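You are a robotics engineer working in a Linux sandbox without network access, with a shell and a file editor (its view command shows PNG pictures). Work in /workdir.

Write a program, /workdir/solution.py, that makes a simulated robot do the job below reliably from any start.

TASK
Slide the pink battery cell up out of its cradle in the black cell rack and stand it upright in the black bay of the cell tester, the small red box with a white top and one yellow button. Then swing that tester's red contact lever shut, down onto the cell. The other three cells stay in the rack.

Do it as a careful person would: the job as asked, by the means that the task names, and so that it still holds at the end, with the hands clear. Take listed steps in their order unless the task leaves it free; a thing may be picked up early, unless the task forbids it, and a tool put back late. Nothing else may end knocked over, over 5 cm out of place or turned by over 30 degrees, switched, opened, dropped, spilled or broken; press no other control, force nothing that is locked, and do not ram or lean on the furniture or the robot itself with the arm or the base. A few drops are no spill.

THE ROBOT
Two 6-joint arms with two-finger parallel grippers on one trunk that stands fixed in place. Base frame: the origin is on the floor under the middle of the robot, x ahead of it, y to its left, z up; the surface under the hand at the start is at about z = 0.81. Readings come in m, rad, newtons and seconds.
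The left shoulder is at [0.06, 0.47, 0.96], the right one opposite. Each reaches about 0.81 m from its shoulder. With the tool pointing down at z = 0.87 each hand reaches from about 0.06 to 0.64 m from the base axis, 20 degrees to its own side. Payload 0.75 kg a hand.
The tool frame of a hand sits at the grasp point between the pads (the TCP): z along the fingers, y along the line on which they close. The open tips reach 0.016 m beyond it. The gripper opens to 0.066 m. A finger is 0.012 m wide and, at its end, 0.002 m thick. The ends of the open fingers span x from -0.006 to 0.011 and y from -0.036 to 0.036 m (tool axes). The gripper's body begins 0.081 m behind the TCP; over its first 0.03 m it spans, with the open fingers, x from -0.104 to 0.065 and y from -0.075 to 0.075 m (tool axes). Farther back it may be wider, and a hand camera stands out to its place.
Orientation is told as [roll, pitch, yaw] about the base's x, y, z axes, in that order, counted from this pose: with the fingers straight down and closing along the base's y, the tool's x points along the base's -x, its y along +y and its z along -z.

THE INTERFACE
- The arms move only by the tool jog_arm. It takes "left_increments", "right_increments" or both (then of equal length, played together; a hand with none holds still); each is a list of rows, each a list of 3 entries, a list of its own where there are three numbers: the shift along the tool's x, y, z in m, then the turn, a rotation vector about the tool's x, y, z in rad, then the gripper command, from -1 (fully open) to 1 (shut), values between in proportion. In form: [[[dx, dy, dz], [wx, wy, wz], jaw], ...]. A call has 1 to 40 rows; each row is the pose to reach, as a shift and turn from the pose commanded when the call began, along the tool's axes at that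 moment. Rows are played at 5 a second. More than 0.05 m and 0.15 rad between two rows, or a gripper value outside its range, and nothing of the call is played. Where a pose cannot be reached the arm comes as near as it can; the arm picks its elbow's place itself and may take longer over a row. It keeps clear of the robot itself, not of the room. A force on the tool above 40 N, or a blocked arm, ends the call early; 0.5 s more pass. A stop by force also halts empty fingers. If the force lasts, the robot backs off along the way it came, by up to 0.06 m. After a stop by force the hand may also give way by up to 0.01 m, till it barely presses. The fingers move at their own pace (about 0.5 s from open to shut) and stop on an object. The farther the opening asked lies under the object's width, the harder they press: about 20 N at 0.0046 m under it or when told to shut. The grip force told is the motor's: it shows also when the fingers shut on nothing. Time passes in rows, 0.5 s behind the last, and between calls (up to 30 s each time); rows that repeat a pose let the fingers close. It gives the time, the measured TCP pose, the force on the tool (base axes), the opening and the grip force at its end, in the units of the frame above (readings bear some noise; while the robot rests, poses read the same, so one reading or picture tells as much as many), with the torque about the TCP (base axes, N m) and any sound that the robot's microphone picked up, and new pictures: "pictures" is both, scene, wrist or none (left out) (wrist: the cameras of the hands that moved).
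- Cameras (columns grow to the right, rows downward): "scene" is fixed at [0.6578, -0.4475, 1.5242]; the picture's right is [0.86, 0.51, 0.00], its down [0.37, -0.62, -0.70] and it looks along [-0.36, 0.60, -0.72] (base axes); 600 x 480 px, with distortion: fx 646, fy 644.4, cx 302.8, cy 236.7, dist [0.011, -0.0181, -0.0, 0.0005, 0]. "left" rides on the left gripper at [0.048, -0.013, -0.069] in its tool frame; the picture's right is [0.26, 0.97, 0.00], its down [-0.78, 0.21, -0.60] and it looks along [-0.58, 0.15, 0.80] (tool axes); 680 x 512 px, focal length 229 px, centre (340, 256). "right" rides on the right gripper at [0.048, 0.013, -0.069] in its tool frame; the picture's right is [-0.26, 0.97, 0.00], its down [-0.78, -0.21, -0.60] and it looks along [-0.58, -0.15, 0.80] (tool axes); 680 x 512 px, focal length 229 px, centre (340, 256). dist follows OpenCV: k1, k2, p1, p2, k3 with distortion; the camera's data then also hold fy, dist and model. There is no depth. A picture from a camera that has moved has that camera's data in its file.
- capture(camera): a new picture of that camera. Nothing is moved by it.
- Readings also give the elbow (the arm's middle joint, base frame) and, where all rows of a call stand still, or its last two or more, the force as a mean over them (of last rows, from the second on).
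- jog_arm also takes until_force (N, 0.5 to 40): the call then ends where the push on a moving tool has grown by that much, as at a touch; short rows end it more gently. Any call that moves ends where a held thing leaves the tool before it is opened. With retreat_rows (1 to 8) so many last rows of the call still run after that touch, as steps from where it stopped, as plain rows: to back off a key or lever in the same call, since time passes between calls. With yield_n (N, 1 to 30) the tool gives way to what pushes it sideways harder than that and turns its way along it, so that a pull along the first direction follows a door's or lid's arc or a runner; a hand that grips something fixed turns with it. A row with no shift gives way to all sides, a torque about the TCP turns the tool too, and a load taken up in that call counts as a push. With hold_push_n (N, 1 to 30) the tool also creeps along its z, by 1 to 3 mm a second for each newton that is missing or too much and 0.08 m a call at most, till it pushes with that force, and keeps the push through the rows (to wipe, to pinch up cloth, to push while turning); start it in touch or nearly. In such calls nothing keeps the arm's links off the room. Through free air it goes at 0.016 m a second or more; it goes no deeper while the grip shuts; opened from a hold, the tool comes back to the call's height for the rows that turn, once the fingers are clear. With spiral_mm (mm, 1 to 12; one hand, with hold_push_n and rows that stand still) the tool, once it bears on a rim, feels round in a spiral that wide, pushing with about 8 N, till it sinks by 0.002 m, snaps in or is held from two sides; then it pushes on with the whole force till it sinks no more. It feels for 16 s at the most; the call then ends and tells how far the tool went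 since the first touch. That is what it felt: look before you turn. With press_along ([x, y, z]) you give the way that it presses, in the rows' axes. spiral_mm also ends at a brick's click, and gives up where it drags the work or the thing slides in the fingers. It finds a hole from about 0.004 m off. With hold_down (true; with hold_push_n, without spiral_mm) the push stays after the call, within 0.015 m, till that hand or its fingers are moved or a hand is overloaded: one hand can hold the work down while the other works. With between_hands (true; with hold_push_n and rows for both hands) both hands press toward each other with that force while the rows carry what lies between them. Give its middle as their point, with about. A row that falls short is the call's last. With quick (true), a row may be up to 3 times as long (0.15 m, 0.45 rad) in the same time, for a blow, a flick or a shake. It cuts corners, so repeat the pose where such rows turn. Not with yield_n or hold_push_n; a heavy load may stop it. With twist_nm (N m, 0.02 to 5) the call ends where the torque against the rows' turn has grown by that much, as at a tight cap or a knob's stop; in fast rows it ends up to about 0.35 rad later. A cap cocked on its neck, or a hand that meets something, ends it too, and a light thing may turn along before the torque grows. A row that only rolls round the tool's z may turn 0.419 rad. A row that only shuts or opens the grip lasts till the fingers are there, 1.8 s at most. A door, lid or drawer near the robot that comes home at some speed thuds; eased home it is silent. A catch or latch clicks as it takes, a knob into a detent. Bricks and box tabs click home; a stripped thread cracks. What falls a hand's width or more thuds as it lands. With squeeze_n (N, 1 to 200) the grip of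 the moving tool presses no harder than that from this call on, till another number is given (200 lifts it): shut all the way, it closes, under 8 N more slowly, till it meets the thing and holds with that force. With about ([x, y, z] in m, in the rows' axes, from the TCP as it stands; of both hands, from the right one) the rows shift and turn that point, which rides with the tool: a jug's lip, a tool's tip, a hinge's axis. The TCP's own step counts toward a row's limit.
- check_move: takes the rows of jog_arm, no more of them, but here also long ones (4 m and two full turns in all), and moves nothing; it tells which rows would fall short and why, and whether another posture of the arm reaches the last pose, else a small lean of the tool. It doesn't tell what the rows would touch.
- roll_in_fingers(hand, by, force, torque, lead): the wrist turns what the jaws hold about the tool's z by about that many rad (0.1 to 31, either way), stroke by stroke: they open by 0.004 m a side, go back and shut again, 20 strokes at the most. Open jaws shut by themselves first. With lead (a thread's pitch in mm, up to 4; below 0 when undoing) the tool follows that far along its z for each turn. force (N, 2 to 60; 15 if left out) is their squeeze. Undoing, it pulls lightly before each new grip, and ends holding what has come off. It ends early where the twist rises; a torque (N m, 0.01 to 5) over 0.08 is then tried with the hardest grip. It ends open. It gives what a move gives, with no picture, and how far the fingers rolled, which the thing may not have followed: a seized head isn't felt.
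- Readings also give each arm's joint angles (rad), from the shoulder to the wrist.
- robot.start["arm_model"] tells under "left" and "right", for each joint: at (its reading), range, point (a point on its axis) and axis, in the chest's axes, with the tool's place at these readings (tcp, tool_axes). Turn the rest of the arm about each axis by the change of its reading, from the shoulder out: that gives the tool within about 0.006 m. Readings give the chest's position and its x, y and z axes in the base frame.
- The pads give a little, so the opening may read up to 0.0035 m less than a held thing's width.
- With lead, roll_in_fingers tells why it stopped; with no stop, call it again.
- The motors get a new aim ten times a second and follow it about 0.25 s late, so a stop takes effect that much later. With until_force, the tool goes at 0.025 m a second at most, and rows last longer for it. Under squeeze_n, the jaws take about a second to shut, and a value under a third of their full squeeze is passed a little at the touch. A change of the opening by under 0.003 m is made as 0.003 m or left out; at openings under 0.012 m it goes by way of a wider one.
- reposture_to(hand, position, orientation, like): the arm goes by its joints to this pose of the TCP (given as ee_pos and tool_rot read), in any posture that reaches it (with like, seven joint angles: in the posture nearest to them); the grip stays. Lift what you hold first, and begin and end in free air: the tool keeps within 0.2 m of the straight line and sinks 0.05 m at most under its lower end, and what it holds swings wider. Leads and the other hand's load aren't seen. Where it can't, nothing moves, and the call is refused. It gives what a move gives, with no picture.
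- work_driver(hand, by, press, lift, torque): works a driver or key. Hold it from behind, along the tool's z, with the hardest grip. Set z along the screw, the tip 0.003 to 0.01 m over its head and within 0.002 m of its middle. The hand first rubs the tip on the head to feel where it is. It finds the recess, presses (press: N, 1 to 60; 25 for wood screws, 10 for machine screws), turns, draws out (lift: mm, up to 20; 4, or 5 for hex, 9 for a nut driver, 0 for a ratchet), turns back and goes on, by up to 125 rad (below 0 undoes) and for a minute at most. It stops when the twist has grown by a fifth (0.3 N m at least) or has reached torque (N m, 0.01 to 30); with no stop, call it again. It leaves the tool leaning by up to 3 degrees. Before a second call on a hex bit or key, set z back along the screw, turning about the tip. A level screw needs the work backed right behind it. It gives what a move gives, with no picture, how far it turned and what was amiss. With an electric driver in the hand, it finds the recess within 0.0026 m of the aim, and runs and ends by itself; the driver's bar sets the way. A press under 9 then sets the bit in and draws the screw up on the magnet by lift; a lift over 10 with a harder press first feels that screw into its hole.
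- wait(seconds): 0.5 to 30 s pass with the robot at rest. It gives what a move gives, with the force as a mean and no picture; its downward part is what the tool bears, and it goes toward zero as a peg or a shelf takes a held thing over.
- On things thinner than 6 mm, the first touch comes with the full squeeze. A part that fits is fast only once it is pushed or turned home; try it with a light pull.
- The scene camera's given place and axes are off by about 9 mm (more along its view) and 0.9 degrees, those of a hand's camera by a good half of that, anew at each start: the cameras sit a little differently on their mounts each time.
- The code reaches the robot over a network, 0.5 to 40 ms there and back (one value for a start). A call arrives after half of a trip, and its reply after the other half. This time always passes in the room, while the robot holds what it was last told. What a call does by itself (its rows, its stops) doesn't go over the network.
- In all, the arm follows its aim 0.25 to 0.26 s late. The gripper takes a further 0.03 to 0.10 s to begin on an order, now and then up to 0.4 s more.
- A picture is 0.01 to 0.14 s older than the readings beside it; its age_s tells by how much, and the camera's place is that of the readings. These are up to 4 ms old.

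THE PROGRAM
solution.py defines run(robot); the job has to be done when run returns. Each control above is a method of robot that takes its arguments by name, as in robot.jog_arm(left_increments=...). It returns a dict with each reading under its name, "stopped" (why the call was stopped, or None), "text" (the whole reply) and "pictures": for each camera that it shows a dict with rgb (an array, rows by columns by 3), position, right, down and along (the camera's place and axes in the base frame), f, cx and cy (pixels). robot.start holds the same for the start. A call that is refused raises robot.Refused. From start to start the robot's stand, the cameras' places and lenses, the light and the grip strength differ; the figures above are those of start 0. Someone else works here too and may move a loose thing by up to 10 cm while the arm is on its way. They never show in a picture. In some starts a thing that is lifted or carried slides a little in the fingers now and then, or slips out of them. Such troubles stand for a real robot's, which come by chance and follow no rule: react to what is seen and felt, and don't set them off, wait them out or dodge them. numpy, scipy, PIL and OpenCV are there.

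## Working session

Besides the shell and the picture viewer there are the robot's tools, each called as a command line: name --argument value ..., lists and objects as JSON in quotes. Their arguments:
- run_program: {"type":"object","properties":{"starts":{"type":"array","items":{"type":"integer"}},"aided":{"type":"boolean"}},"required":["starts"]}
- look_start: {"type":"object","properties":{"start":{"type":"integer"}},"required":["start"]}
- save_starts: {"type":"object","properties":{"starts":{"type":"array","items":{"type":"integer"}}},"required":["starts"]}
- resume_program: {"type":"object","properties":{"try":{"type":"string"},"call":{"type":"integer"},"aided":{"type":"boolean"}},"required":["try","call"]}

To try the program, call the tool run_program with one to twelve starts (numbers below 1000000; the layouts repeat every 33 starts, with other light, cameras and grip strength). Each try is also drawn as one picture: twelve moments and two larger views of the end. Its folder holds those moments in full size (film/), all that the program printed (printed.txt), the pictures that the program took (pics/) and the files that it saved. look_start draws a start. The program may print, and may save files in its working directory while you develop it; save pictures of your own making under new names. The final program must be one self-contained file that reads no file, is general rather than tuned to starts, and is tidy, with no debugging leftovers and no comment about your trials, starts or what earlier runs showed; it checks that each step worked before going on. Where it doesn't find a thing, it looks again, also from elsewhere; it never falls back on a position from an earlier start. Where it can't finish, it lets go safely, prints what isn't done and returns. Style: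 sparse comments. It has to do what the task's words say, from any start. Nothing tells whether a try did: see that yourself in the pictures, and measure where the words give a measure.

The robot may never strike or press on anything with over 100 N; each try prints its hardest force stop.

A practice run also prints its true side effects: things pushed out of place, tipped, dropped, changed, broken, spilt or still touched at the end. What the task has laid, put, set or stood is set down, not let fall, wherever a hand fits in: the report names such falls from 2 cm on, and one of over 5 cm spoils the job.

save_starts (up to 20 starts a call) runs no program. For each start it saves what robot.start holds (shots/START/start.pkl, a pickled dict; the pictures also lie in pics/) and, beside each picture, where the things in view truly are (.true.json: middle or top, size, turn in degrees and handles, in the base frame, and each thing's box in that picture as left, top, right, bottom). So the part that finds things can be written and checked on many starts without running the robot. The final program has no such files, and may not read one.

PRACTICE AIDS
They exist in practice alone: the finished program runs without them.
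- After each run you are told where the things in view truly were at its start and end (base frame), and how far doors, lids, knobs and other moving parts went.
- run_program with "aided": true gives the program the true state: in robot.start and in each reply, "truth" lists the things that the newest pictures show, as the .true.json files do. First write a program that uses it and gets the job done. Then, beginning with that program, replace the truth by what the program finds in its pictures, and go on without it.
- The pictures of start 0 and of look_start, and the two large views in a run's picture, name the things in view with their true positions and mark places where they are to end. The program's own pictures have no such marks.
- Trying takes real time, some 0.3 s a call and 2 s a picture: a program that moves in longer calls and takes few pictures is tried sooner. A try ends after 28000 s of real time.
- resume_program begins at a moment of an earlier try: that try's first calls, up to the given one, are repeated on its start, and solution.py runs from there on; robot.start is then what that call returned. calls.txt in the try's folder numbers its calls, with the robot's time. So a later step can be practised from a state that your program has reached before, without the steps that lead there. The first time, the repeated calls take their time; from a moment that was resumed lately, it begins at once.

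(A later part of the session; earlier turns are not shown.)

View /tmp/m0.png

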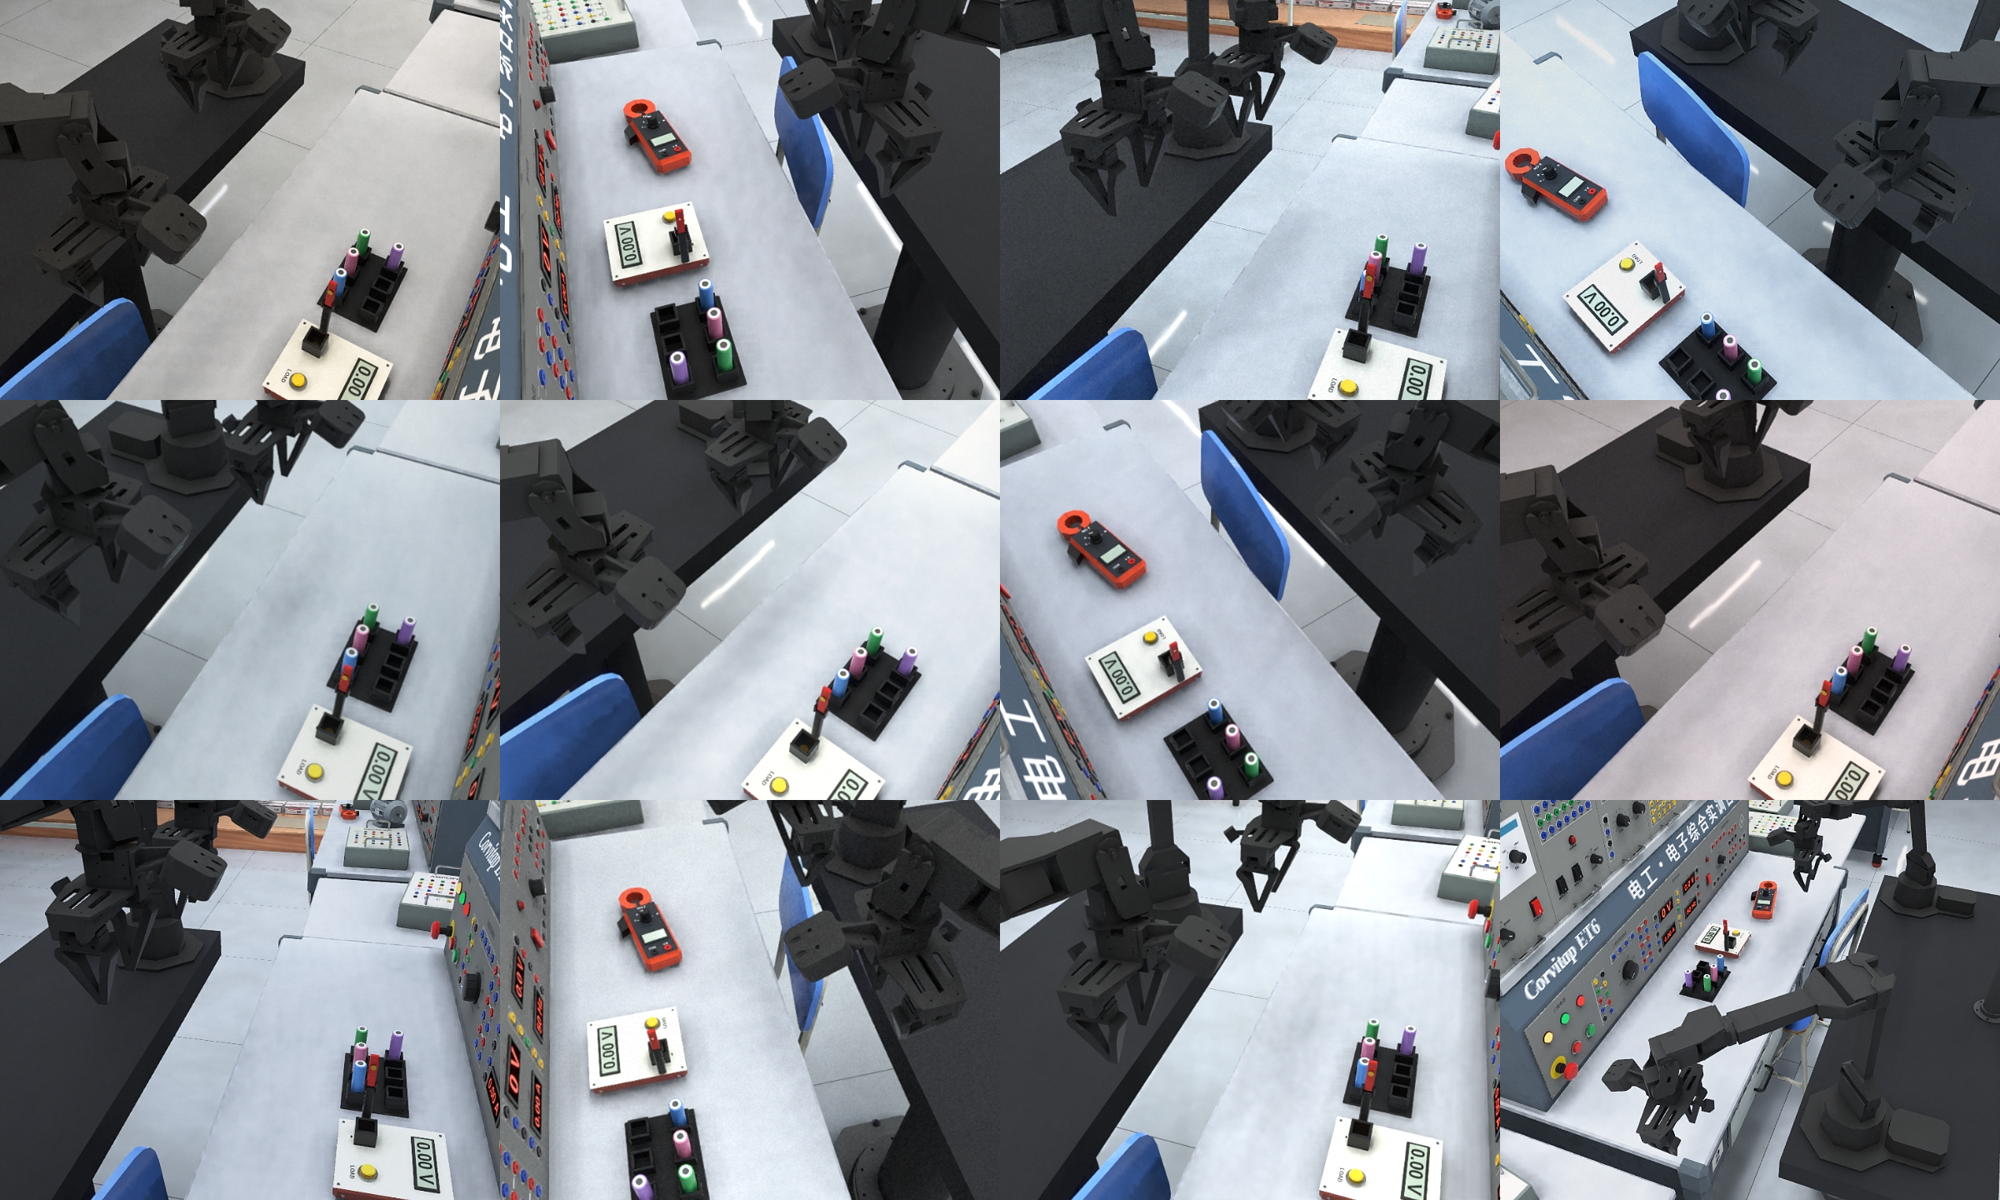

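View /tmp/z.png

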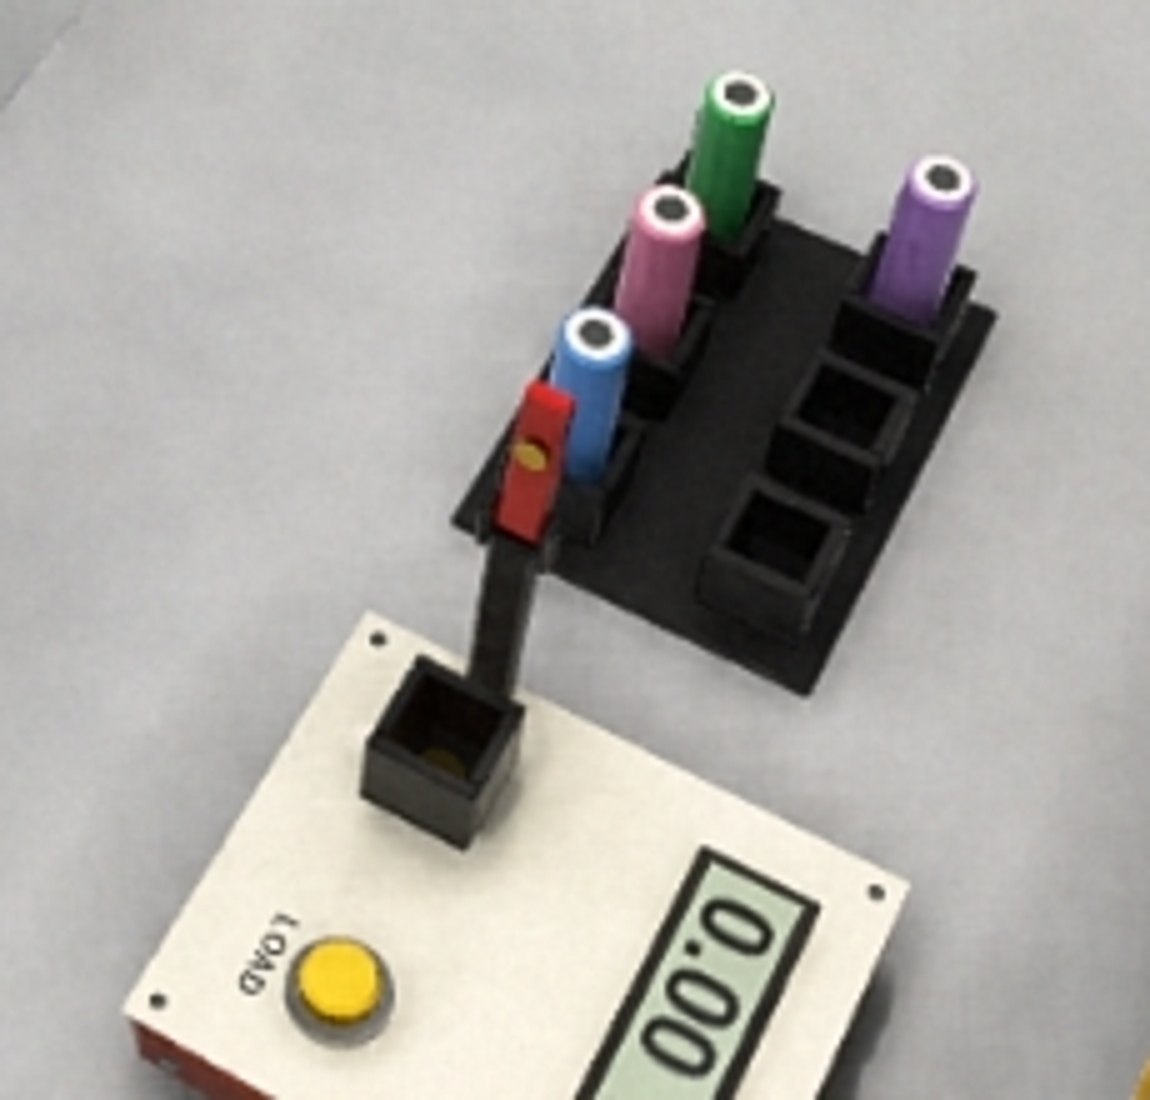

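View /tmp/m1.png

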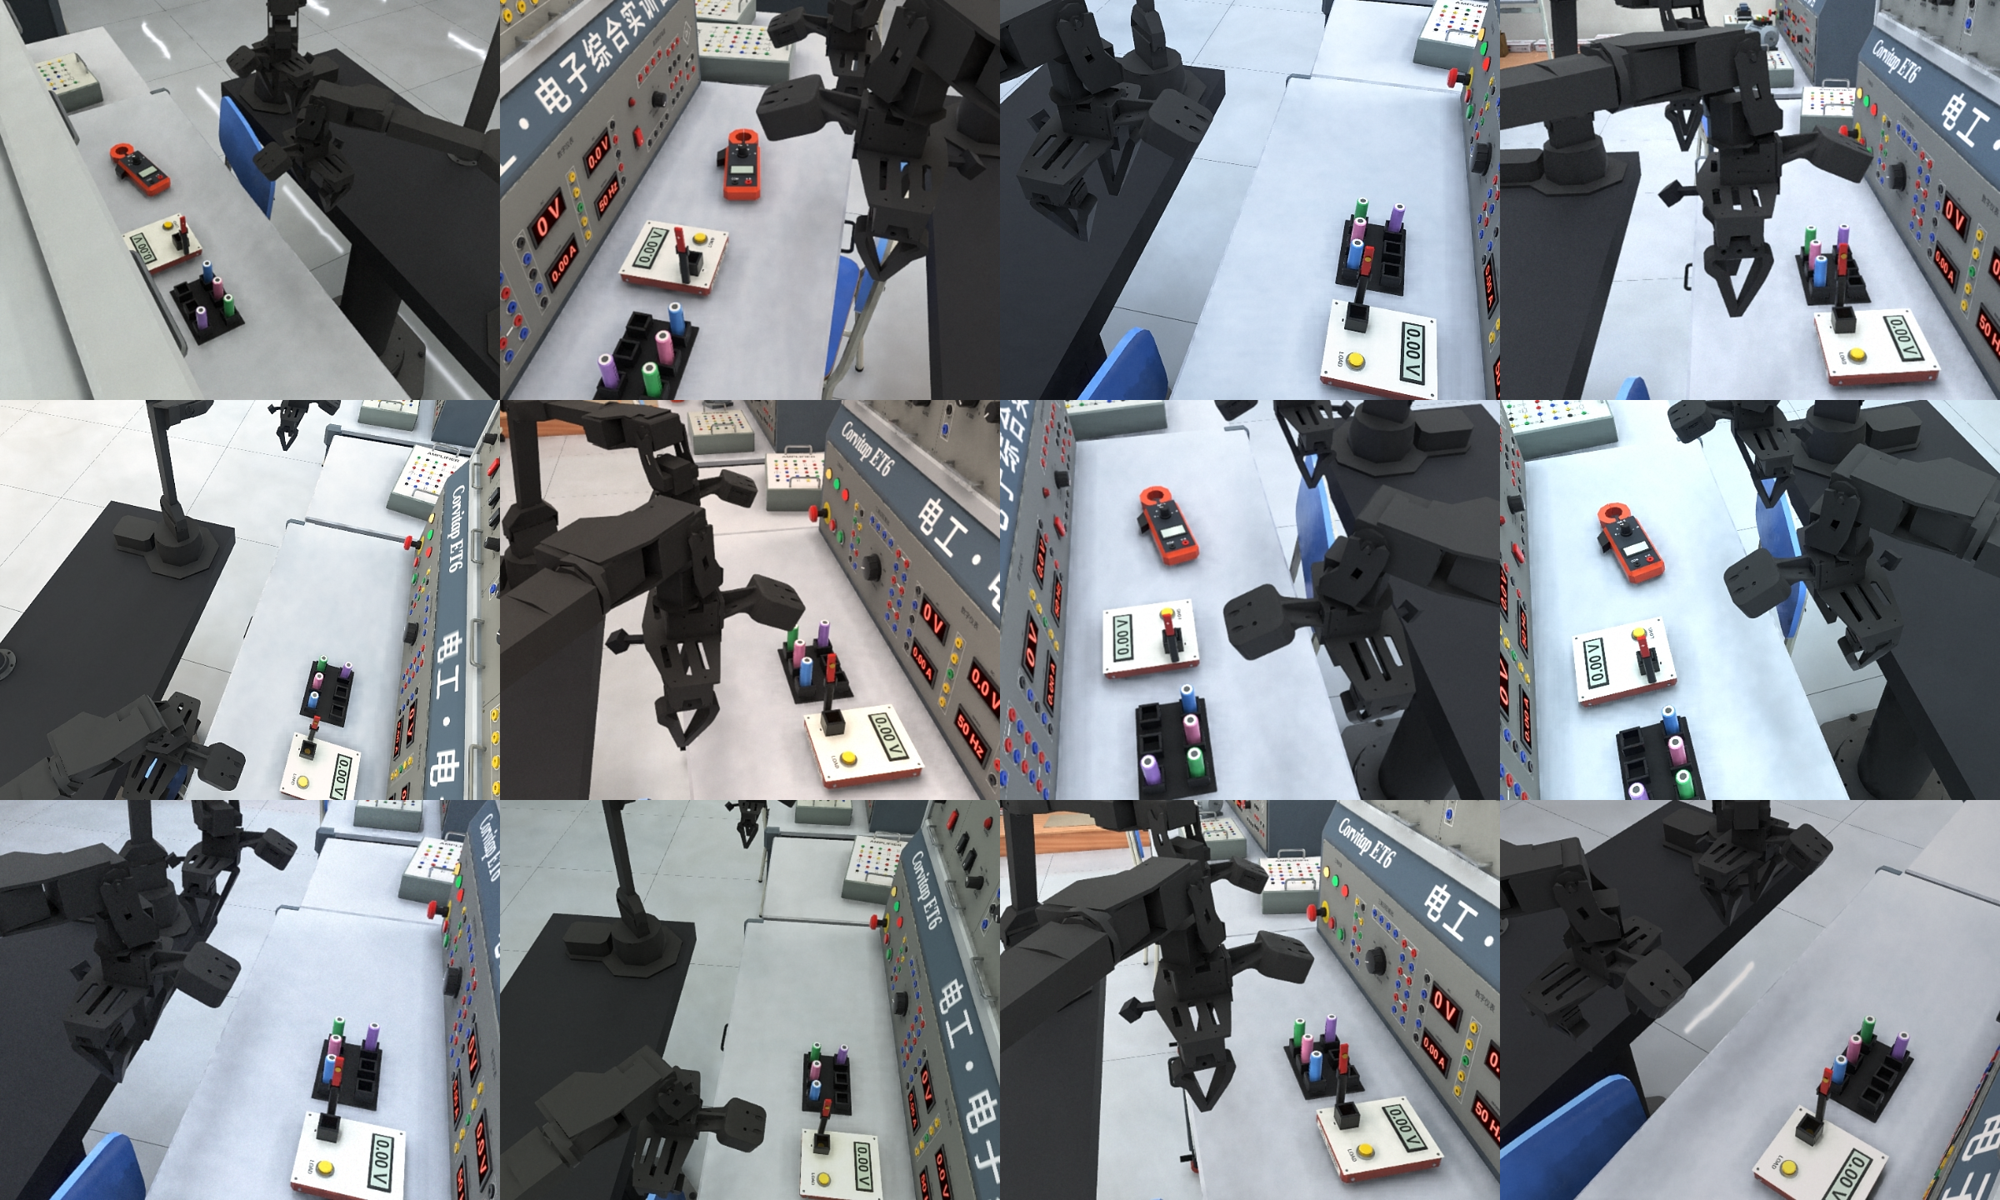

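View /tmp/m2.png

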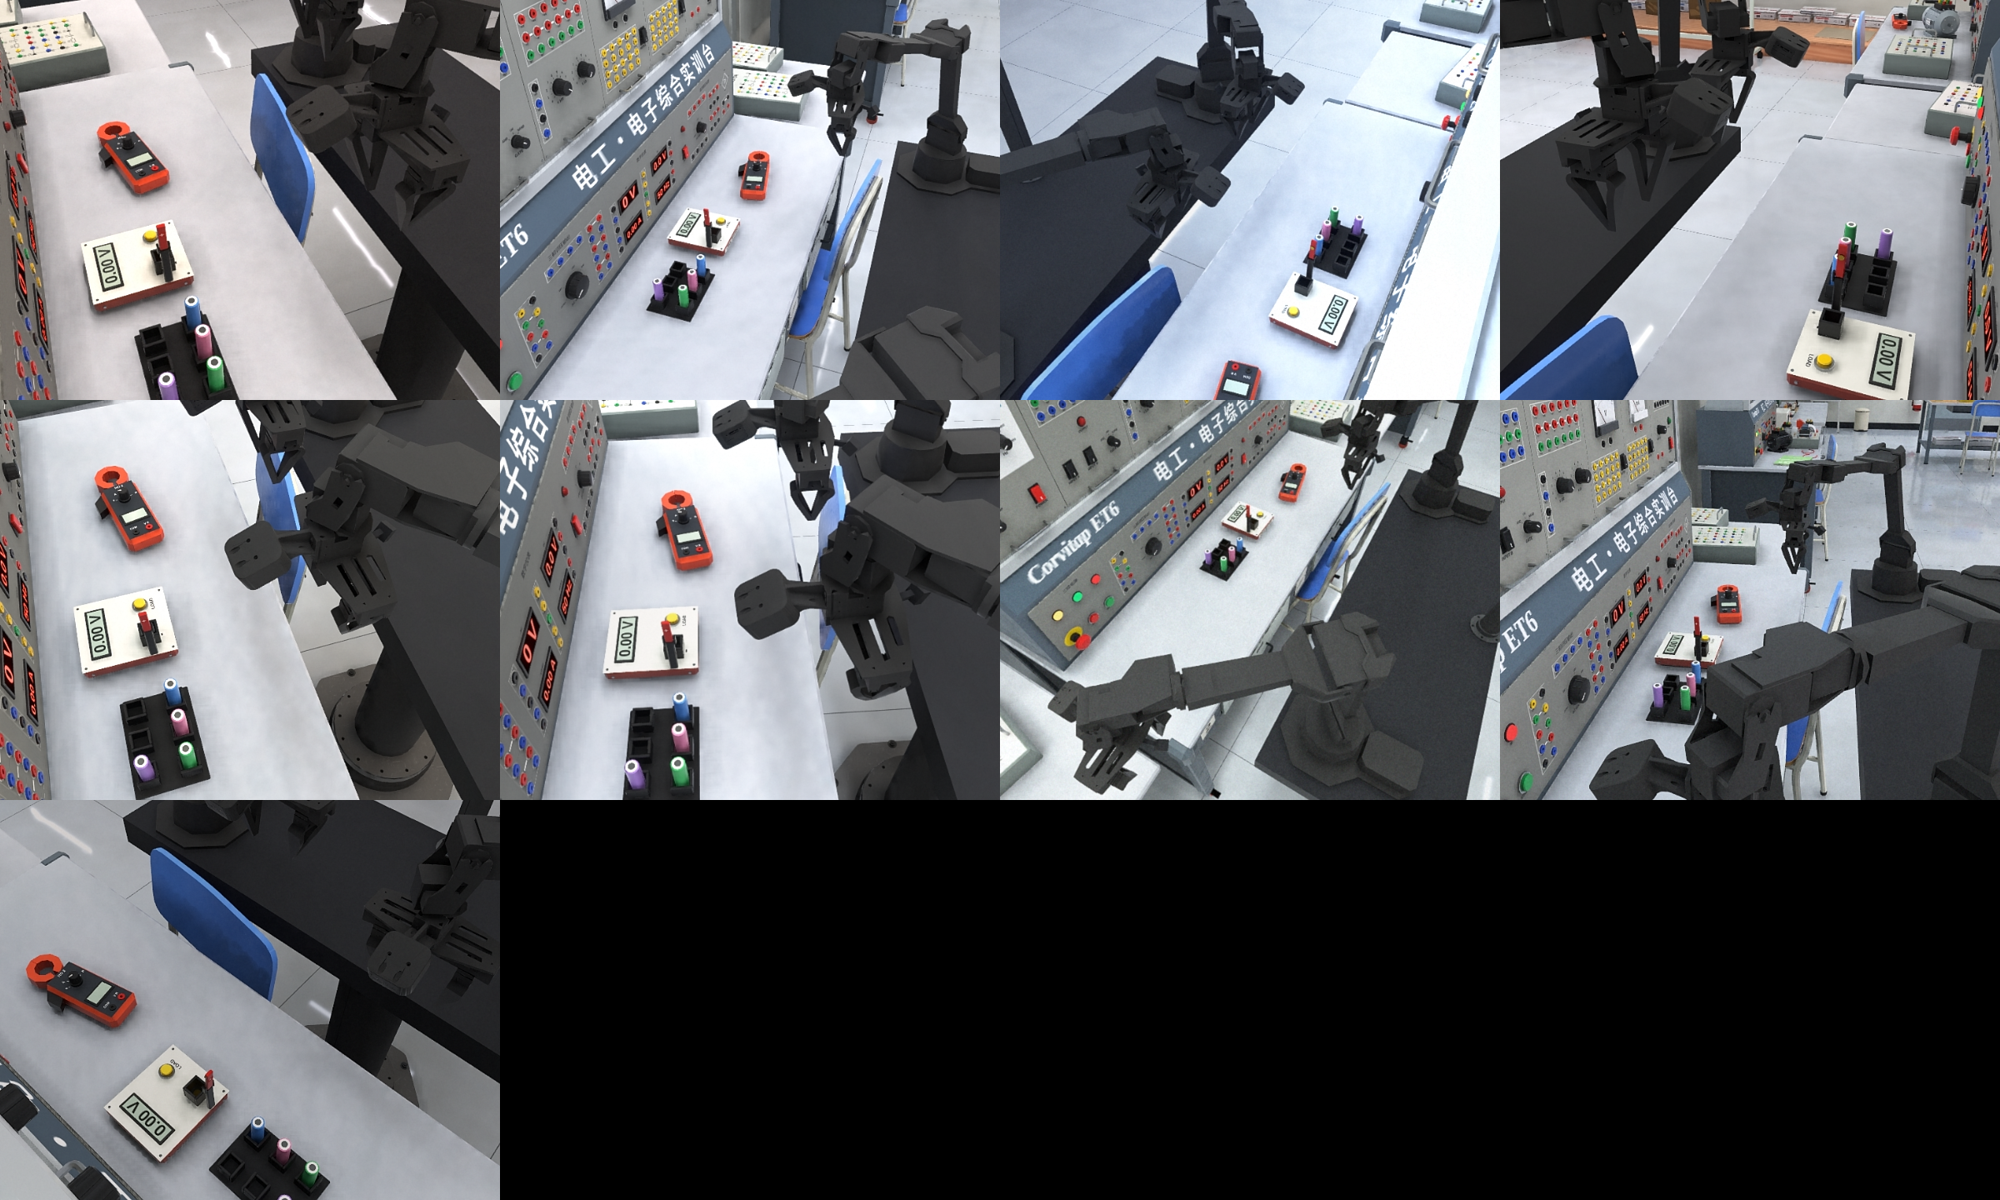

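```bash
mkdir -p /workdir/dev; cd /workdir; cat > dev/ik.py <<'E'
import pickle,numpy as np
from scipy.spatial.transform import Rotation as Rot
from scipy.optimize import least_squares
s=pickle.load(open('/workdir/shots/0/start.pkl','rb'))
def fk(m,q):
    R=np.eye(3);t=np.zeros(3);pts=[]
    for a,p,q0,qi in zip(m['axis'],m['point'],m['at'],q):
        p=np.array(p);pts.append(R@p+t)
        Ri=Rot.from_rotvec(np.array(a)*(qi-q0)).as_matrix()
        t=t+R@(p-Ri@p);R=R@Ri
    return R@np.array(m['tcp'])+t+[0,0,.96],R@np.array(m['tool_axes']).T,np.array(pts)+[0,0,.96]
def ori(az,th): return Rot.from_euler('xyz',[0,-th,az],degrees=True).as_matrix()@np.diag([-1,1,-1.])
def ik(m,p,R):
    def f(q):
        a,b,_=fk(m,q);return np.r_[a-p,.2*Rot.from_matrix(b@R.T).as_rotvec(),1e-4*(q-m['at'])]
    r=least_squares(f,m['at']);return r.x,np.linalg.norm(r.fun[:6])
if __name__=='__main__':
  for h in ['left','right']:
    m=s['arm_model'][h];P=np.array(m['point'])
    print(h,np.linalg.norm(P[3]-P[1]),np.linalg.norm(P[5]-P[3]),np.linalg.norm(m['tcp']-P[5]))
  for h,p in [('left',(.535,-.072,.9)),('left',(.535,-.022,.9)),('left',(.535,.028,.9)),('left',(.522,.13,.87)),('right',(.522,.08,.87)),('right',(.522,.13,.87)),('right',(.535,-.072,.9)),('right',(.535,.028,.9))]:
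    print(h,p)
    for az in ([0,-10,-20] if h=='left' else [0,15,30]):
      for th in [45,60,70]:
        q,e=ik(s['arm_model'][h],np.array(p),ori(az,th));_,_,P=fk(s['arm_model'][h],q)
        print('  ',az,th,np.round(q,2),'%.4f'%e,'%.3f'%np.linalg.norm(P[5]-P[1]),np.round(P[3],2))
E
python3 dev/ik.py
```

```text
left 0.3057957815274763 0.3000143163250714 0.1998135380798809
right 0.30581808318018083 0.29997889925793114 0.19971204270148557
left (0.535, -0.072, 0.9)
   0 45 [ 1.01  1.25  0.    0.2  -0.68  1.19  1.07] 0.0260 0.606 [0.22 0.21 1.  ]
   0 60 [ 1.06  1.31  0.    0.2  -0.96  1.13  1.24] 0.0117 0.606 [0.21 0.2  0.98]
   0 70 [ 1.08  1.36  0.    0.2  -1.17  1.1   1.38] 0.0057 0.606 [0.2  0.2  0.96]
   -10 45 [ 0.99  1.25  0.    0.2  -0.59  1.13  0.9 ] 0.0121 0.606 [0.23 0.22 1.  ]
   -10 60 [ 1.03  1.14 -0.    0.54 -0.98  0.91  1.27] 0.0000 0.597 [0.21 0.21 1.03]
   -10 70 [ 1.05  1.11 -0.    0.71 -1.32  0.84  1.59] 0.0000 0.586 [0.21 0.21 1.04]
   -20 45 [ 0.96  1.24  0.    0.2  -0.48  1.07  0.71] 0.0003 0.606 [0.23 0.22 1.  ]
   -20 60 [ 1.    1.   -0.    0.82 -1.02  0.66  1.28] 0.0000 0.576 [0.21 0.23 1.07]
   -20 70 [ 1.01  0.99  0.    0.95 -1.47  0.62  1.71] 0.0000 0.563 [0.21 0.23 1.08]
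left (0.535, -0.022, 0.9)
   0 45 [ 0.97  1.1  -0.    0.47 -0.69  1.16  1.13] 0.0000 0.600 [0.23 0.23 1.04]
   0 60 [ 1.02  1.01 -0.    0.8  -1.09  0.98  1.51] 0.0000 0.579 [0.21 0.23 1.07]
   0 70 [ 1.04  1.02  0.    0.89 -1.37  0.98  1.75] 0.0000 0.570 [0.2  0.22 1.07]
   -10 45 [ 0.95  0.95 -0.    0.77 -0.67  0.92  1.05] 0.0000 0.581 [0.22 0.24 1.09]
   -10 60 [ 0.99  0.89 -0.    1.02 -1.17  0.75  1.53] 0.0000 0.555 [0.21 0.24 1.1 ]
   -10 70 [ 1.01  0.91  0.    1.11 -1.52  0.77  1.86] 0.0000 0.543 [0.21 0.24 1.1 ]
   -20 45 [ 0.91  0.87 -0.    0.92 -0.6   0.74  0.88] 0.0000 0.566 [0.22 0.26 1.11]
   -20 60 [ 0.95  0.82  0.    1.17 -1.24  0.54  1.52] 0.0000 0.535 [0.21 0.26 1.12]
   -20 70 [ 0.96  0.83 -0.    1.26 -1.73  0.58  2.  ] 0.0000 0.522 [0.21 0.26 1.12]
left (0.535, 0.028, 0.9)
   0 45 [ 0.92  0.84 -0.    0.98 -0.77  0.94  1.27] 0.0000 0.560 [0.22 0.26 1.12]
   0 60 [ 0.97  0.82 -0.    1.16 -1.22  0.87  1.69] 0.0000 0.537 [0.21 0.25 1.12]
   0 70 [ 0.99  0.85  0.    1.23 -1.5   0.91  1.95] 0.0000 0.527 [0.2  0.25 1.11]
   -10 45 [ 0.89  0.77  0.    1.12 -0.74  0.76  1.14] 0.0000 0.542 [0.22 0.27 1.14]
   -10 60 [ 0.93  0.74 -0.    1.31 -1.33  0.66  1.71] 0.0000 0.514 [0.21 0.27 1.14]
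   -10 70 [ 0.95  0.77 -0.    1.39 -1.7   0.73  2.06] 0.0000 0.502 [0.21 0.26 1.13]
   -20 45 [ 0.85  0.71 -0.    1.22 -0.66  0.59  0.94] 0.0000 0.528 [0.22 0.29 1.15]
   -20 60 [ 0.89  0.69  0.    1.42 -1.46  0.46  1.74] 0.0000 0.496 [0.21 0.29 1.15]
   -20 70 [ 0.9   0.71  0.    1.5  -1.96  0.56  2.23] 0.0000 0.482 [0.21 0.28 1.15]
left (0.522, 0.13, 0.87)
   0 45 [ 0.81  0.59 -0.    1.56 -1.01  0.65  1.54] 0.0000 0.470 [0.21 0.31 1.18]
   0 60 [ 0.87  0.62  0.    1.68 -1.57  0.72  2.1 ] 0.0000 0.446 [0.2  0.3  1.17]
   0 70 [ 0.89  0.67  0.    1.72 -1.84  0.86  2.37] 0.0000 0.437 [0.21 0.29 1.16]
   -10 45 [ 0.77  0.55 -0.    1.64 -1.03  0.48  1.43] 0.0000 0.454 [0.21 0.33 1.19]
   -10 60 [ 0.82  0.57  0.    1.78 -1.82  0.56  2.22] 0.0000 0.426 [0.21 0.32 1.18]
   -10 70 [ 0.84  0.62 -0.    1.83 -2.12  0.74  2.52] 0.0000 0.414 [0.21 0.3  1.17]
   -20 45 [ 0.72  0.52 -0.    1.7  -0.99  0.32  1.23] 0.0000 0.443 [0.21 0.34 1.19]
   -20 60 [ 0.75  0.53 -0.    1.85 -2.17  0.43  2.43] 0.0000 0.411 [0.21 0.33 1.19]
   -20 70 [ 0.77  0.59  0.    1.91 -2.46  0.66  2.72] 0.0000 0.398 [0.21 0.32 1.18]
right (0.522, 0.08, 0.87)
   0 45 [ 1.04  1.3   0.    0.2  -0.69  1.18  1.12] 0.0241 0.606 [ 0.22 -0.21  0.98]
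   0 60 [ 1.08  1.36 -0.    0.2  -0.99  1.12  1.3 ] 0.0116 0.606 [ 0.2  -0.2   0.96]
   0 70 [ 1.11  1.41 -0.    0.2  -1.2   1.1   1.44] 0.0069 0.606 [ 0.2  -0.2   0.95]
   15 45 [ 1.    1.29  0.    0.2  -0.57  1.08  0.86] 0.0033 0.606 [ 0.22 -0.21  0.99]
   15 60 [ 1.04  1.1  -0.    0.72 -1.07  0.77  1.38] 0.0000 0.585 [ 0.21 -0.22  1.04]
   15 70 [ 1.06  1.1  -0.    0.84 -1.44  0.75  1.73] 0.0000 0.575 [ 0.2  -0.21  1.04]
   30 45 [ 0.95  1.06  0.    0.66 -0.45  0.74  0.66] 0.0000 0.590 [ 0.23 -0.23  1.05]
   30 60 [ 0.98  0.97 -0.    0.99 -1.14  0.43  1.34] 0.0000 0.559 [ 0.22 -0.24  1.08]
   30 70 [ 0.99  0.97 -0.    1.09  1.35 -0.45 -1.16] 0.0000 0.546 [ 0.21 -0.23  1.08]
right (0.522, 0.13, 0.87)
   0 45 [ 1.07  1.32  0.    0.2  -0.71  1.08  1.16] 0.0562 0.606 [ 0.21 -0.2   0.98]
   0 60 [ 1.11  1.37  0.    0.2  -0.99  1.03  1.32] 0.0450 0.606 [ 0.2  -0.2   0.96]
   0 70 [ 1.12  1.41 -0.    0.2  -1.2   1.01  1.45] 0.0408 0.606 [ 0.19 -0.19  0.95]
   15 45 [ 1.04  1.31 -0.    0.2  -0.59  0.98  0.9 ] 0.0356 0.606 [ 0.22 -0.21  0.98]
   15 60 [ 1.07  1.37  0.    0.2  -0.89  0.88  1.12] 0.0181 0.606 [ 0.21 -0.2   0.96]
   15 70 [ 1.09  1.41  0.    0.2  -1.14  0.84  1.31] 0.0107 0.606 [ 0.2  -0.2   0.95]
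   30 45 [ 1.    1.3   0.    0.2  -0.4   0.89  0.59] 0.0198 0.606 [ 0.23 -0.21  0.98]
   30 60 [ 1.02  1.24  0.    0.44 -0.79  0.63  0.95] 0.0000 0.601 [ 0.22 -0.21  1.  ]
   30 70 [ 1.04  1.18 -0.    0.67  1.79 -0.49 -1.63] 0.0000 0.589 [ 0.21 -0.21  1.02]
right (0.535, -0.072, 0.9)
   0 45 [ 0.87  0.71 -0.    1.24 -0.83  0.82  1.34] 0.0000 0.526 [ 0.21 -0.29  1.15]
   0 60 [ 0.92  0.71 -0.    1.39 -1.33  0.79  1.81] 0.0000 0.501 [ 0.2  -0.28  1.15]
   0 70 [ 0.95  0.74  0.    1.45 -1.62  0.87  2.09] 0.0000 0.491 [ 0.2  -0.27  1.14]
   15 45 [ 0.82  0.62  0.    1.38 -0.77  0.57  1.1 ] 0.0000 0.502 [ 0.21 -0.31  1.17]
   15 60 [ 0.85  0.62 -0.    1.56 -1.56  0.5   1.89] 0.0000 0.470 [ 0.21 -0.3   1.17]
   15 70 [ 0.87  0.65  0.    1.63 -1.99  0.63  2.31] 0.0000 0.457 [ 0.21 -0.3   1.16]
   30 45 [ 0.75  0.58  0.    1.46 -0.46  0.36  0.6 ] 0.0000 0.488 [ 0.22 -0.32  1.18]
   30 60 [ 0.76  0.57 -0.    1.65 -2.06  0.24  2.19] 0.0000 0.452 [ 0.21 -0.32  1.18]
   30 70 [ 0.77  0.6   0.    1.73  0.55 -0.46 -0.42] 0.0000 0.436 [ 0.22 -0.32  1.17]
right (0.535, 0.028, 0.9)
   0 45 [ 0.98  1.19  0.    0.3  -0.67  1.23  1.07] 0.0000 0.605 [ 0.23 -0.22  1.02]
   0 60 [ 1.03  1.04 -0.    0.74 -1.08  1.    1.48] 0.0000 0.584 [ 0.21 -0.22  1.06]
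   0 70 [ 1.05  1.04 -0.    0.84 -1.35  0.99  1.72] 0.0000 0.575 [ 0.2  -0.22  1.06]
   15 45 [ 0.94  0.93  0.    0.8  -0.63  0.85  0.96] 0.0000 0.578 [ 0.22 -0.25  1.09]
   15 60 [ 0.97  0.87  0.    1.07 -1.18  0.66  1.5 ] 0.0000 0.549 [ 0.21 -0.25  1.11]
   15 70 [ 0.99  0.88 -0.    1.16 -1.59  0.68  1.89] 0.0000 0.537 [ 0.21 -0.24  1.1 ]
   30 45 [ 0.88  0.84 -0.    0.98 -0.44  0.62  0.63] 0.0000 0.560 [ 0.23 -0.27  1.12]
   30 60 [ 0.9   0.79  0.    1.23 -1.26  0.34  1.44] 0.0000 0.526 [ 0.22 -0.27  1.13]
   30 70 [ 0.91  0.8  -0.    1.33 -2.01  0.41  2.18] 0.0000 0.511 [ 0.22 -0.27  1.13]
```

```bash
cd /workdir; cat > dev/lib0.py <<'E'
import numpy as np, pickle, cv2
from scipy.spatial.transform import Rotation as Rot
np.set_printoptions(precision=4, suppress=True, linewidth=160)
R0 = np.diag([-1., 1., -1.])
def ori(az, th, roll=0):
    return Rot.from_euler('xyz', [0, -th, az], degrees=True).as_matrix() @ R0 @ Rot.from_euler('z', roll, degrees=True).as_matrix()
LOG = []
class Arm:
    def __init__(s, robot, side):
        s.robot, s.side, s.jaw = robot, side, -1.
        s.take(robot.start)
    def take(s, r):
        s.r = r
        s.p = np.array(r[s.side + '_ee_pos'])
        s.R = Rot.from_euler('xyz', r[s.side + '_tool_rot']).as_matrix() @ R0
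        s.F = np.array(r[s.side + '_force'])
        s.open = r[s.side + '_opening']
        return r
    def jog(s, dp, dw=(0, 0, 0), jaw=None, step=.03, hold=0, **kw):
        if jaw is not None: s.jaw = jaw
        dp = s.R.T @ np.array(dp, float); dw = s.R.T @ np.array(dw, float)
        n = int(max(1, np.ceil(np.linalg.norm(dp) / step), np.ceil(np.linalg.norm(dw) / .12)))
        rows = [[list(dp * min(k, n) / n), list(dw * min(k, n) / n), s.jaw] for k in range(1, n + 1 + hold)]
        r = s.take(s.robot.jog_arm(**{s.side + '_increments': rows}, **kw))
        if r['stopped']: print('STOP', r['stopped'])
        return r
    def err(s, p, R):
        return np.array(p) - s.p, Rot.from_matrix(R @ s.R.T).as_rotvec()
    def go(s, p, R, n=2, **kw):
        for i in range(n):
            dp, dw = s.err(p, R)
            s.jog(dp, dw, **kw)
            dp, dw = s.err(p, R)
            print(' go', s.side, 'err mm', dp * 1e3, 'deg', np.degrees(dw), 'F', s.F, 't', s.r['time'])
    def snap(s, tag, cams=None):
        for c in cams or [s.side]:
            r = s.robot.capture(camera=c)
            LOG.append(dict(tag=tag, cam=c, r={k: v for k, v in r.items()}, last={k: v for k, v in s.r.items() if k != 'pictures'}))
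        pickle.dump(LOG, open('log.pkl', 'wb'))
def truth(r, name):
    t = r['truth']
    if isinstance(t, dict): t = t.get('things', t)
    return [x for x in t if x['name'] == name]
E
cat > dev/e1.py <<'E'
def run(robot):
    print(type(robot.start['truth']), str(robot.start['truth'])[:300])
    L = Arm(robot, 'left'); Rr = Arm(robot, 'right')
    cell = np.array([.522, .13, .868]); bay = np.array([.535, -.022, .841])
    Rr.go([.35, -.30, 1.08], ori(20, 20), n=1)
    L.go([.44, .08, 1.02], ori(-10, 25), n=3)
    print(L.r['text'])
    L.snap('look', ['left', 'scene'])
    print({k: (v if k != 'pictures' else list(v)) for k, v in LOG[-1]['r'].items() if k not in ('truth',)})
    L.go(cell + [-.06, 0, .06], ori(0, 60), n=3)
    L.snap('pre', ['left', 'scene'])
    L.go(cell + [-.04, 0, .025], ori(0, 60), n=3)
    L.snap('pre2', ['left', 'scene'])
    for j in (-.3, .2, .45, 1):
        L.jog([0, 0, 0], jaw=j, hold=2); print(j, L.open)
        L.snap('jaw%.2f' % j)
    L.go(cell + [-.06, 0, .08], ori(0, 60), n=1, jaw=.45)
    L.go(bay + [-.06, 0, .09], ori(0, 60), n=3)
    L.snap('bay1', ['left', 'scene'])
    L.go(bay + [-.035, 0, .075], ori(0, 60), n=3)
    L.snap('bay2', ['left', 'scene'])
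    Rr.go(bay + [0, -.10, .09], ori(70, 45), n=2)
    Rr.snap('obs', ['right', 'scene'])
E
cat dev/lib0.py dev/e1.py > solution.py
```

```text
(no output)
```

run_program --starts '[2]' --aided true

```text
start 2: the program ran to its end; ended at 27 s after 39 calls; force stops 0; side effects: none; picture: runs/003_start2/film.png
truly, at the start (base frame, m): battery cell middle [0.522, 0.13, 0.849], turned -90.0 degrees; cell tester bay top [0.535, -0.022, 0.841], turned -90.0 degrees; cell tester bay contact lever middle [0.535, 0.009, 0.93], turned to 95.0 degrees (shut 0.0, open 95.0); battery cell middle [0.522, 0.176, 0.849], turned -90.0 degrees; battery cell middle [0.522, 0.084, 0.849], turned -90.0 degrees; cell rack middle [0.55, 0.13, 0.823], turned -90.0 degrees; battery cell middle [0.578, 0.176, 0.849], turned -90.0 degrees; cell tester test button middle [0.54, -0.082, 0.843], slid to -0.0 (shut 0.0, open 0.003); cell tester middle [0.57, -0.05, 0.862], turned -90.0 degrees; clamp meter middle [0.526, -0.317, 0.827], turned -168.0 degrees; second power console voltage knob middle [0.691, 0.27, 0.925], turned to -0.0 degrees (shut 0.0, open 228.0); second desk left drawer middle [0.482, 0.31, 0.691], slid to 0.0 (shut 0.0, open 0.32)
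truly, at the end (base frame, m): battery cell middle [0.522, 0.13, 0.849], turned -90.0 degrees; cell tester bay top [0.535, -0.022, 0.841], turned -90.0 degrees; cell tester bay contact lever middle [0.535, 0.009, 0.93], turned to 95.0 degrees (shut 0.0, open 95.0); cell tester test button middle [0.54, -0.082, 0.843], slid to -0.0 (shut 0.0, open 0.003); cell tester middle [0.57, -0.05, 0.862], turned -90.0 degrees; battery cell middle [0.522, 0.084, 0.849], turned -90.0 degrees; cell rack middle [0.55, 0.13, 0.823], turned -90.0 degrees; second power console direct current switch middle [0.695, -0.24, 0.91], turned to -7.0 degrees (shut -7.0, open 7.0); battery cell middle [0.522, 0.176, 0.849], turned -90.0 degrees; battery cell middle [0.578, 0.176, 0.849], turned -90.0 degrees; second power console direct voltage knob middle [0.691, -0.34, 0.93], turned to 0.0 degrees (shut 0.0, open 240.0); second power console voltage knob middle [0.691, 0.27, 0.925], turned to -0.0 degrees (shut 0.0, open 228.0); second resistance box tens knob middle [0.73, 0.061, 1.265], turned to 0.0 degrees (shut 0.0, open 270.0); second resistance box hundreds knob middle [0.73, 0.136, 1.265], turned to 270.0 degrees (shut 0.0, open 270.0)
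truly, parts that move: cell tester bay contact lever turns from 0 (shut) to 95 (open) degrees: 95 at the start, 95 to 95 on the way, 95 at the end; cell tester test button slides from 0 (shut) to 3 (open) mm: -0 at the start, -0 to -0 on the way, -0 at the end; second power console voltage knob turns from 0 (shut) to 228 (open) degrees: -0 at the start, -0 to -0 on the way, -0 at the end; second desk left drawer slides from 0 (shut) to 320 (open) mm: 0 at the start, 0 to 0 on the way, 0 at the end; second clamp meter jaw trigger turns from 0 (shut) to 28 (open) degrees: -0 at the start, -0 to -0 on the way, -0 at the end; second power console direct voltage knob turns from 0 (shut) to 240 (open) degrees: 0 at the start, 0 to 0 on the way, 0 at the end; second power console direct current switch turns from -7 (shut) to 7 (open) degrees: -7 at the start, -7 to -7 on the way, -7 at the end; second desk right drawer slides from 0 (shut) to 320 (open) mm: 0 at the start, 0 to 0 on the way, 0 at the end
[10.9  7.4  6.9] t 2.2
 go left err mm [ 4.6 -4.6 -2.9] deg [-0.2029 -0.5658 -0.5368] F [-11.4  14.6  -4.8] t 3.7
 go left err mm [-0.7  2.1  0.5] deg [-0.0853  0.1124  0.2647] F [-12.2  15.5  -4.7] t 4.4
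 go left err mm [-1.9  3.1  1. ] deg [0.2205 0.3486 0.3864] F [ 5.5 -7.3  5.2] t 5.2
time: 5.2
left_ee_pos: [0.4419, 0.0769, 1.019]
left_tool_rot: [-0.003, -0.443, -0.18]
left_force: [5.5, -7.3, 5.2]
left_torque: [0.31, 0.27, 0.14]
left_opening: 0.0659
left_gripper_force: 0.0
left_joint angles: [0.902, 0.436, 0.0, 1.159, -0.304, 1.218, 0.778]
left_elbow: [0.172, 0.3279, 1.207]
right_ee_pos: [0.351, -0.2975, 1.0778]
right_tool_rot: [0.011, -0.339, 0.34]
right_force: [10.4, 8.7, 8.4]
right_torque: [-0.25, 0.34, -0.11]
right_opening: 0.0659
right_gripper_force: 0.1
right_joint angles: [0.574, -0.284, 0.0, 1.85, -0.072, 1.244, 0.243]
right_elbow: [0.0372, -0.485, 1.2649]
left joints allow a turn about the tool's z of: [3.84, -2.269]
chest position: [-0.0001, -0.0001, 0.96]
chest axes: [[1.0, 0.0, 0.0], [0.0, 1.0, 0.0], [0.0, 0.0, 1.0]]
{'stopped': None, 'text': 'taken', 'taken': '', 'pictures': ['scene']}
 go left err mm [-5.6 -0.1 -8. ] deg [ 1.2366 -0.0987 -0.3886] F [ 2.6 -0.9  5. ] t 7.0
 go left err mm [ 0.  -0.1 -0. ] deg [0.0005 0.5043 0.1146] F [ 2.3 -1.5  4.5] t 7.7
 go left err mm [ 0.9 -0.4  1.2] deg [-0.0854  0.2179 -0.0344] F [0.2 0.5 4.2] t 8.4
 go left err mm [ 3.6 -2.4  5.1] deg [-0.8669 -0.287  -0.054 ] F [-7.9 10.5  4.3] t 9.4
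 go left err mm [-0.4  1.2  3.1] deg [-0.4651 -0.408   0.2963] F [-8.4  8.9  2.2] t 10.2
 go left err mm [-0.6  1.4  2.9] deg [ 0.2903 -0.4109 -0.0778] F [-2.2  5.1  0.4] t 10.9
-0.3 0.0429
0.2 0.0259
0.45 0.0179
1 0.0
 go left err mm [-1.3  0.1  9.5] deg [-0.8196 -0.6882  0.1052] F [ 11.  -12.   -5.9] t 17.6
 go left err mm [  2.1  -5.5 -14.9] deg [0.3098 0.7343 0.2614] F [-8.7 21.   0.8] t 19.4
 go left err mm [-0.8  1.7  0.3] deg [ 0.1412  0.2189 -0.5538] F [-10.7  22.4   0.3] t 20.1
 go left err mm [0.5 1.8 5.1] deg [-0.1147 -0.0686 -0.1984] F [  4.6 -11.8   1.6] t 20.9
 go left err mm [ 1.9 -0.7 -3.8] deg [ 0.1439 -0.183   0.076 ] F [-4.5  8.2  3.3] t 21.9
 go left err mm [0.3 0.6 1. ] deg [ 0.1436 -0.1832  0.2479] F [-11.8  21.    2.1] t 22.7
 go left err mm [-1.3  2.2 -1.2] deg [ 0.1146 -0.0113  0.1985] F [-12.4  23.1   2.1] t 23.4
 go right err mm [ 1.   2.7 -6. ] deg [ 0.239   0.4312 -0.2172] F [-19.1  -7.5  -0.9] t 26.2
 go right err mm [-0.7  0.7 -1.6] deg [-0.4907  0.0927 -0.0968] F [-7.3 -3.8  3.7] t 27.0
```

```bash
cd /workdir; ls runs/003_start2 runs/003_start2/pics; head -c 1500 runs/003_start2/calls.txt; cat > dev/sheet.py <<'E'
import sys,pickle,numpy as np
from PIL import Image,ImageDraw
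def sheet(ims,out,cols=3,labels=None,scale=1):
    h=max(i.shape[0] for i in ims);w=max(i.shape[1] for i in ims)
    rows=(len(ims)+cols-1)//cols
    M=Image.new('RGB',(w*cols,h*rows));d=ImageDraw.Draw(M)
    for k,i in enumerate(ims):
        M.paste(Image.fromarray(i),(k%cols*w,k//cols*h))
        if labels:d.text((k%cols*w+4,k//cols*h+4),str(labels[k]),fill=(255,255,0))
    if scale!=1:M=M.resize((int(M.width*scale),int(M.height*scale)),Image.BICUBIC)
    M.save(out)
if __name__=='__main__':
    L=pickle.load(open(sys.argv[1],'rb'))
    L=[l for l in L if l['cam'] in sys.argv[2].split(',')]
    if len(sys.argv)>3: L=[l for l in L if l['tag'] in sys.argv[3].split(',')]
    sheet([l['r']['pictures'][l['cam']]['rgb'] for l in L],'/tmp/s.png',labels=[l['tag'] for l in L])
E
python3 dev/sheet.py runs/003_start2/log.pkl left,right look,pre,pre2,jaw0.45,jaw1.00,bay1,bay2,obs,jaw-0.30
```

```text
runs/003_start2:
calls.txt
film
film.png
log.pkl
pics
printed.txt
solution.py

runs/003_start2/pics:
000_left.json
000_left.png
000_right.json
000_right.png
000_scene.json
000_scene.png
006_left.json
006_left.png
007_scene.json
007_scene.png
011_left.json
011_left.png
012_scene.json
012_scene.png
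016_left.json
016_left.png
017_scene.json
017_scene.png
019_left.json
019_left.png
021_left.json
021_left.png
023_left.json
023_left.png
026_left.json
026_left.png
031_left.json
031_left.png
032_scene.json
032_scene.png
036_left.json
036_left.png
037_scene.json
037_scene.png
040_right.json
040_right.png
041_scene.json
041_scene.png
1 2.2 s jog_arm
2 3.7 s jog_arm
3 4.4 s jog_arm
4 5.2 s jog_arm
5 5.2 s capture
6 5.2 s capture
7 7.0 s jog_arm
8 7.7 s jog_arm
9 8.4 s jog_arm
10 8.5 s capture
11 8.5 s capture
12 9.4 s jog_arm
13 10.2 s jog_arm
14 10.9 s jog_arm
15 10.9 s capture
16 11.0 s capture
17 12.3 s jog_arm
18 12.3 s capture
19 13.7 s jog_arm
20 13.7 s capture
21 15.1 s jog_arm
22 15.1 s capture
23 16.5 s jog_arm
24 16.5 s capture
25 17.6 s jog_arm
26 19.4 s jog_arm
27 20.1 s jog_arm
28 20.9 s jog_arm
29 21.0 s capture
30 21.0 s capture
31 21.9 s jog_arm
32 22.7 s jog_arm
33 23.4 s jog_arm
34 23.4 s capture
35 23.5 s capture
36 26.2 s jog_arm
37 27.0 s jog_arm
38 27.0 s capture
39 27.0 s capture
```

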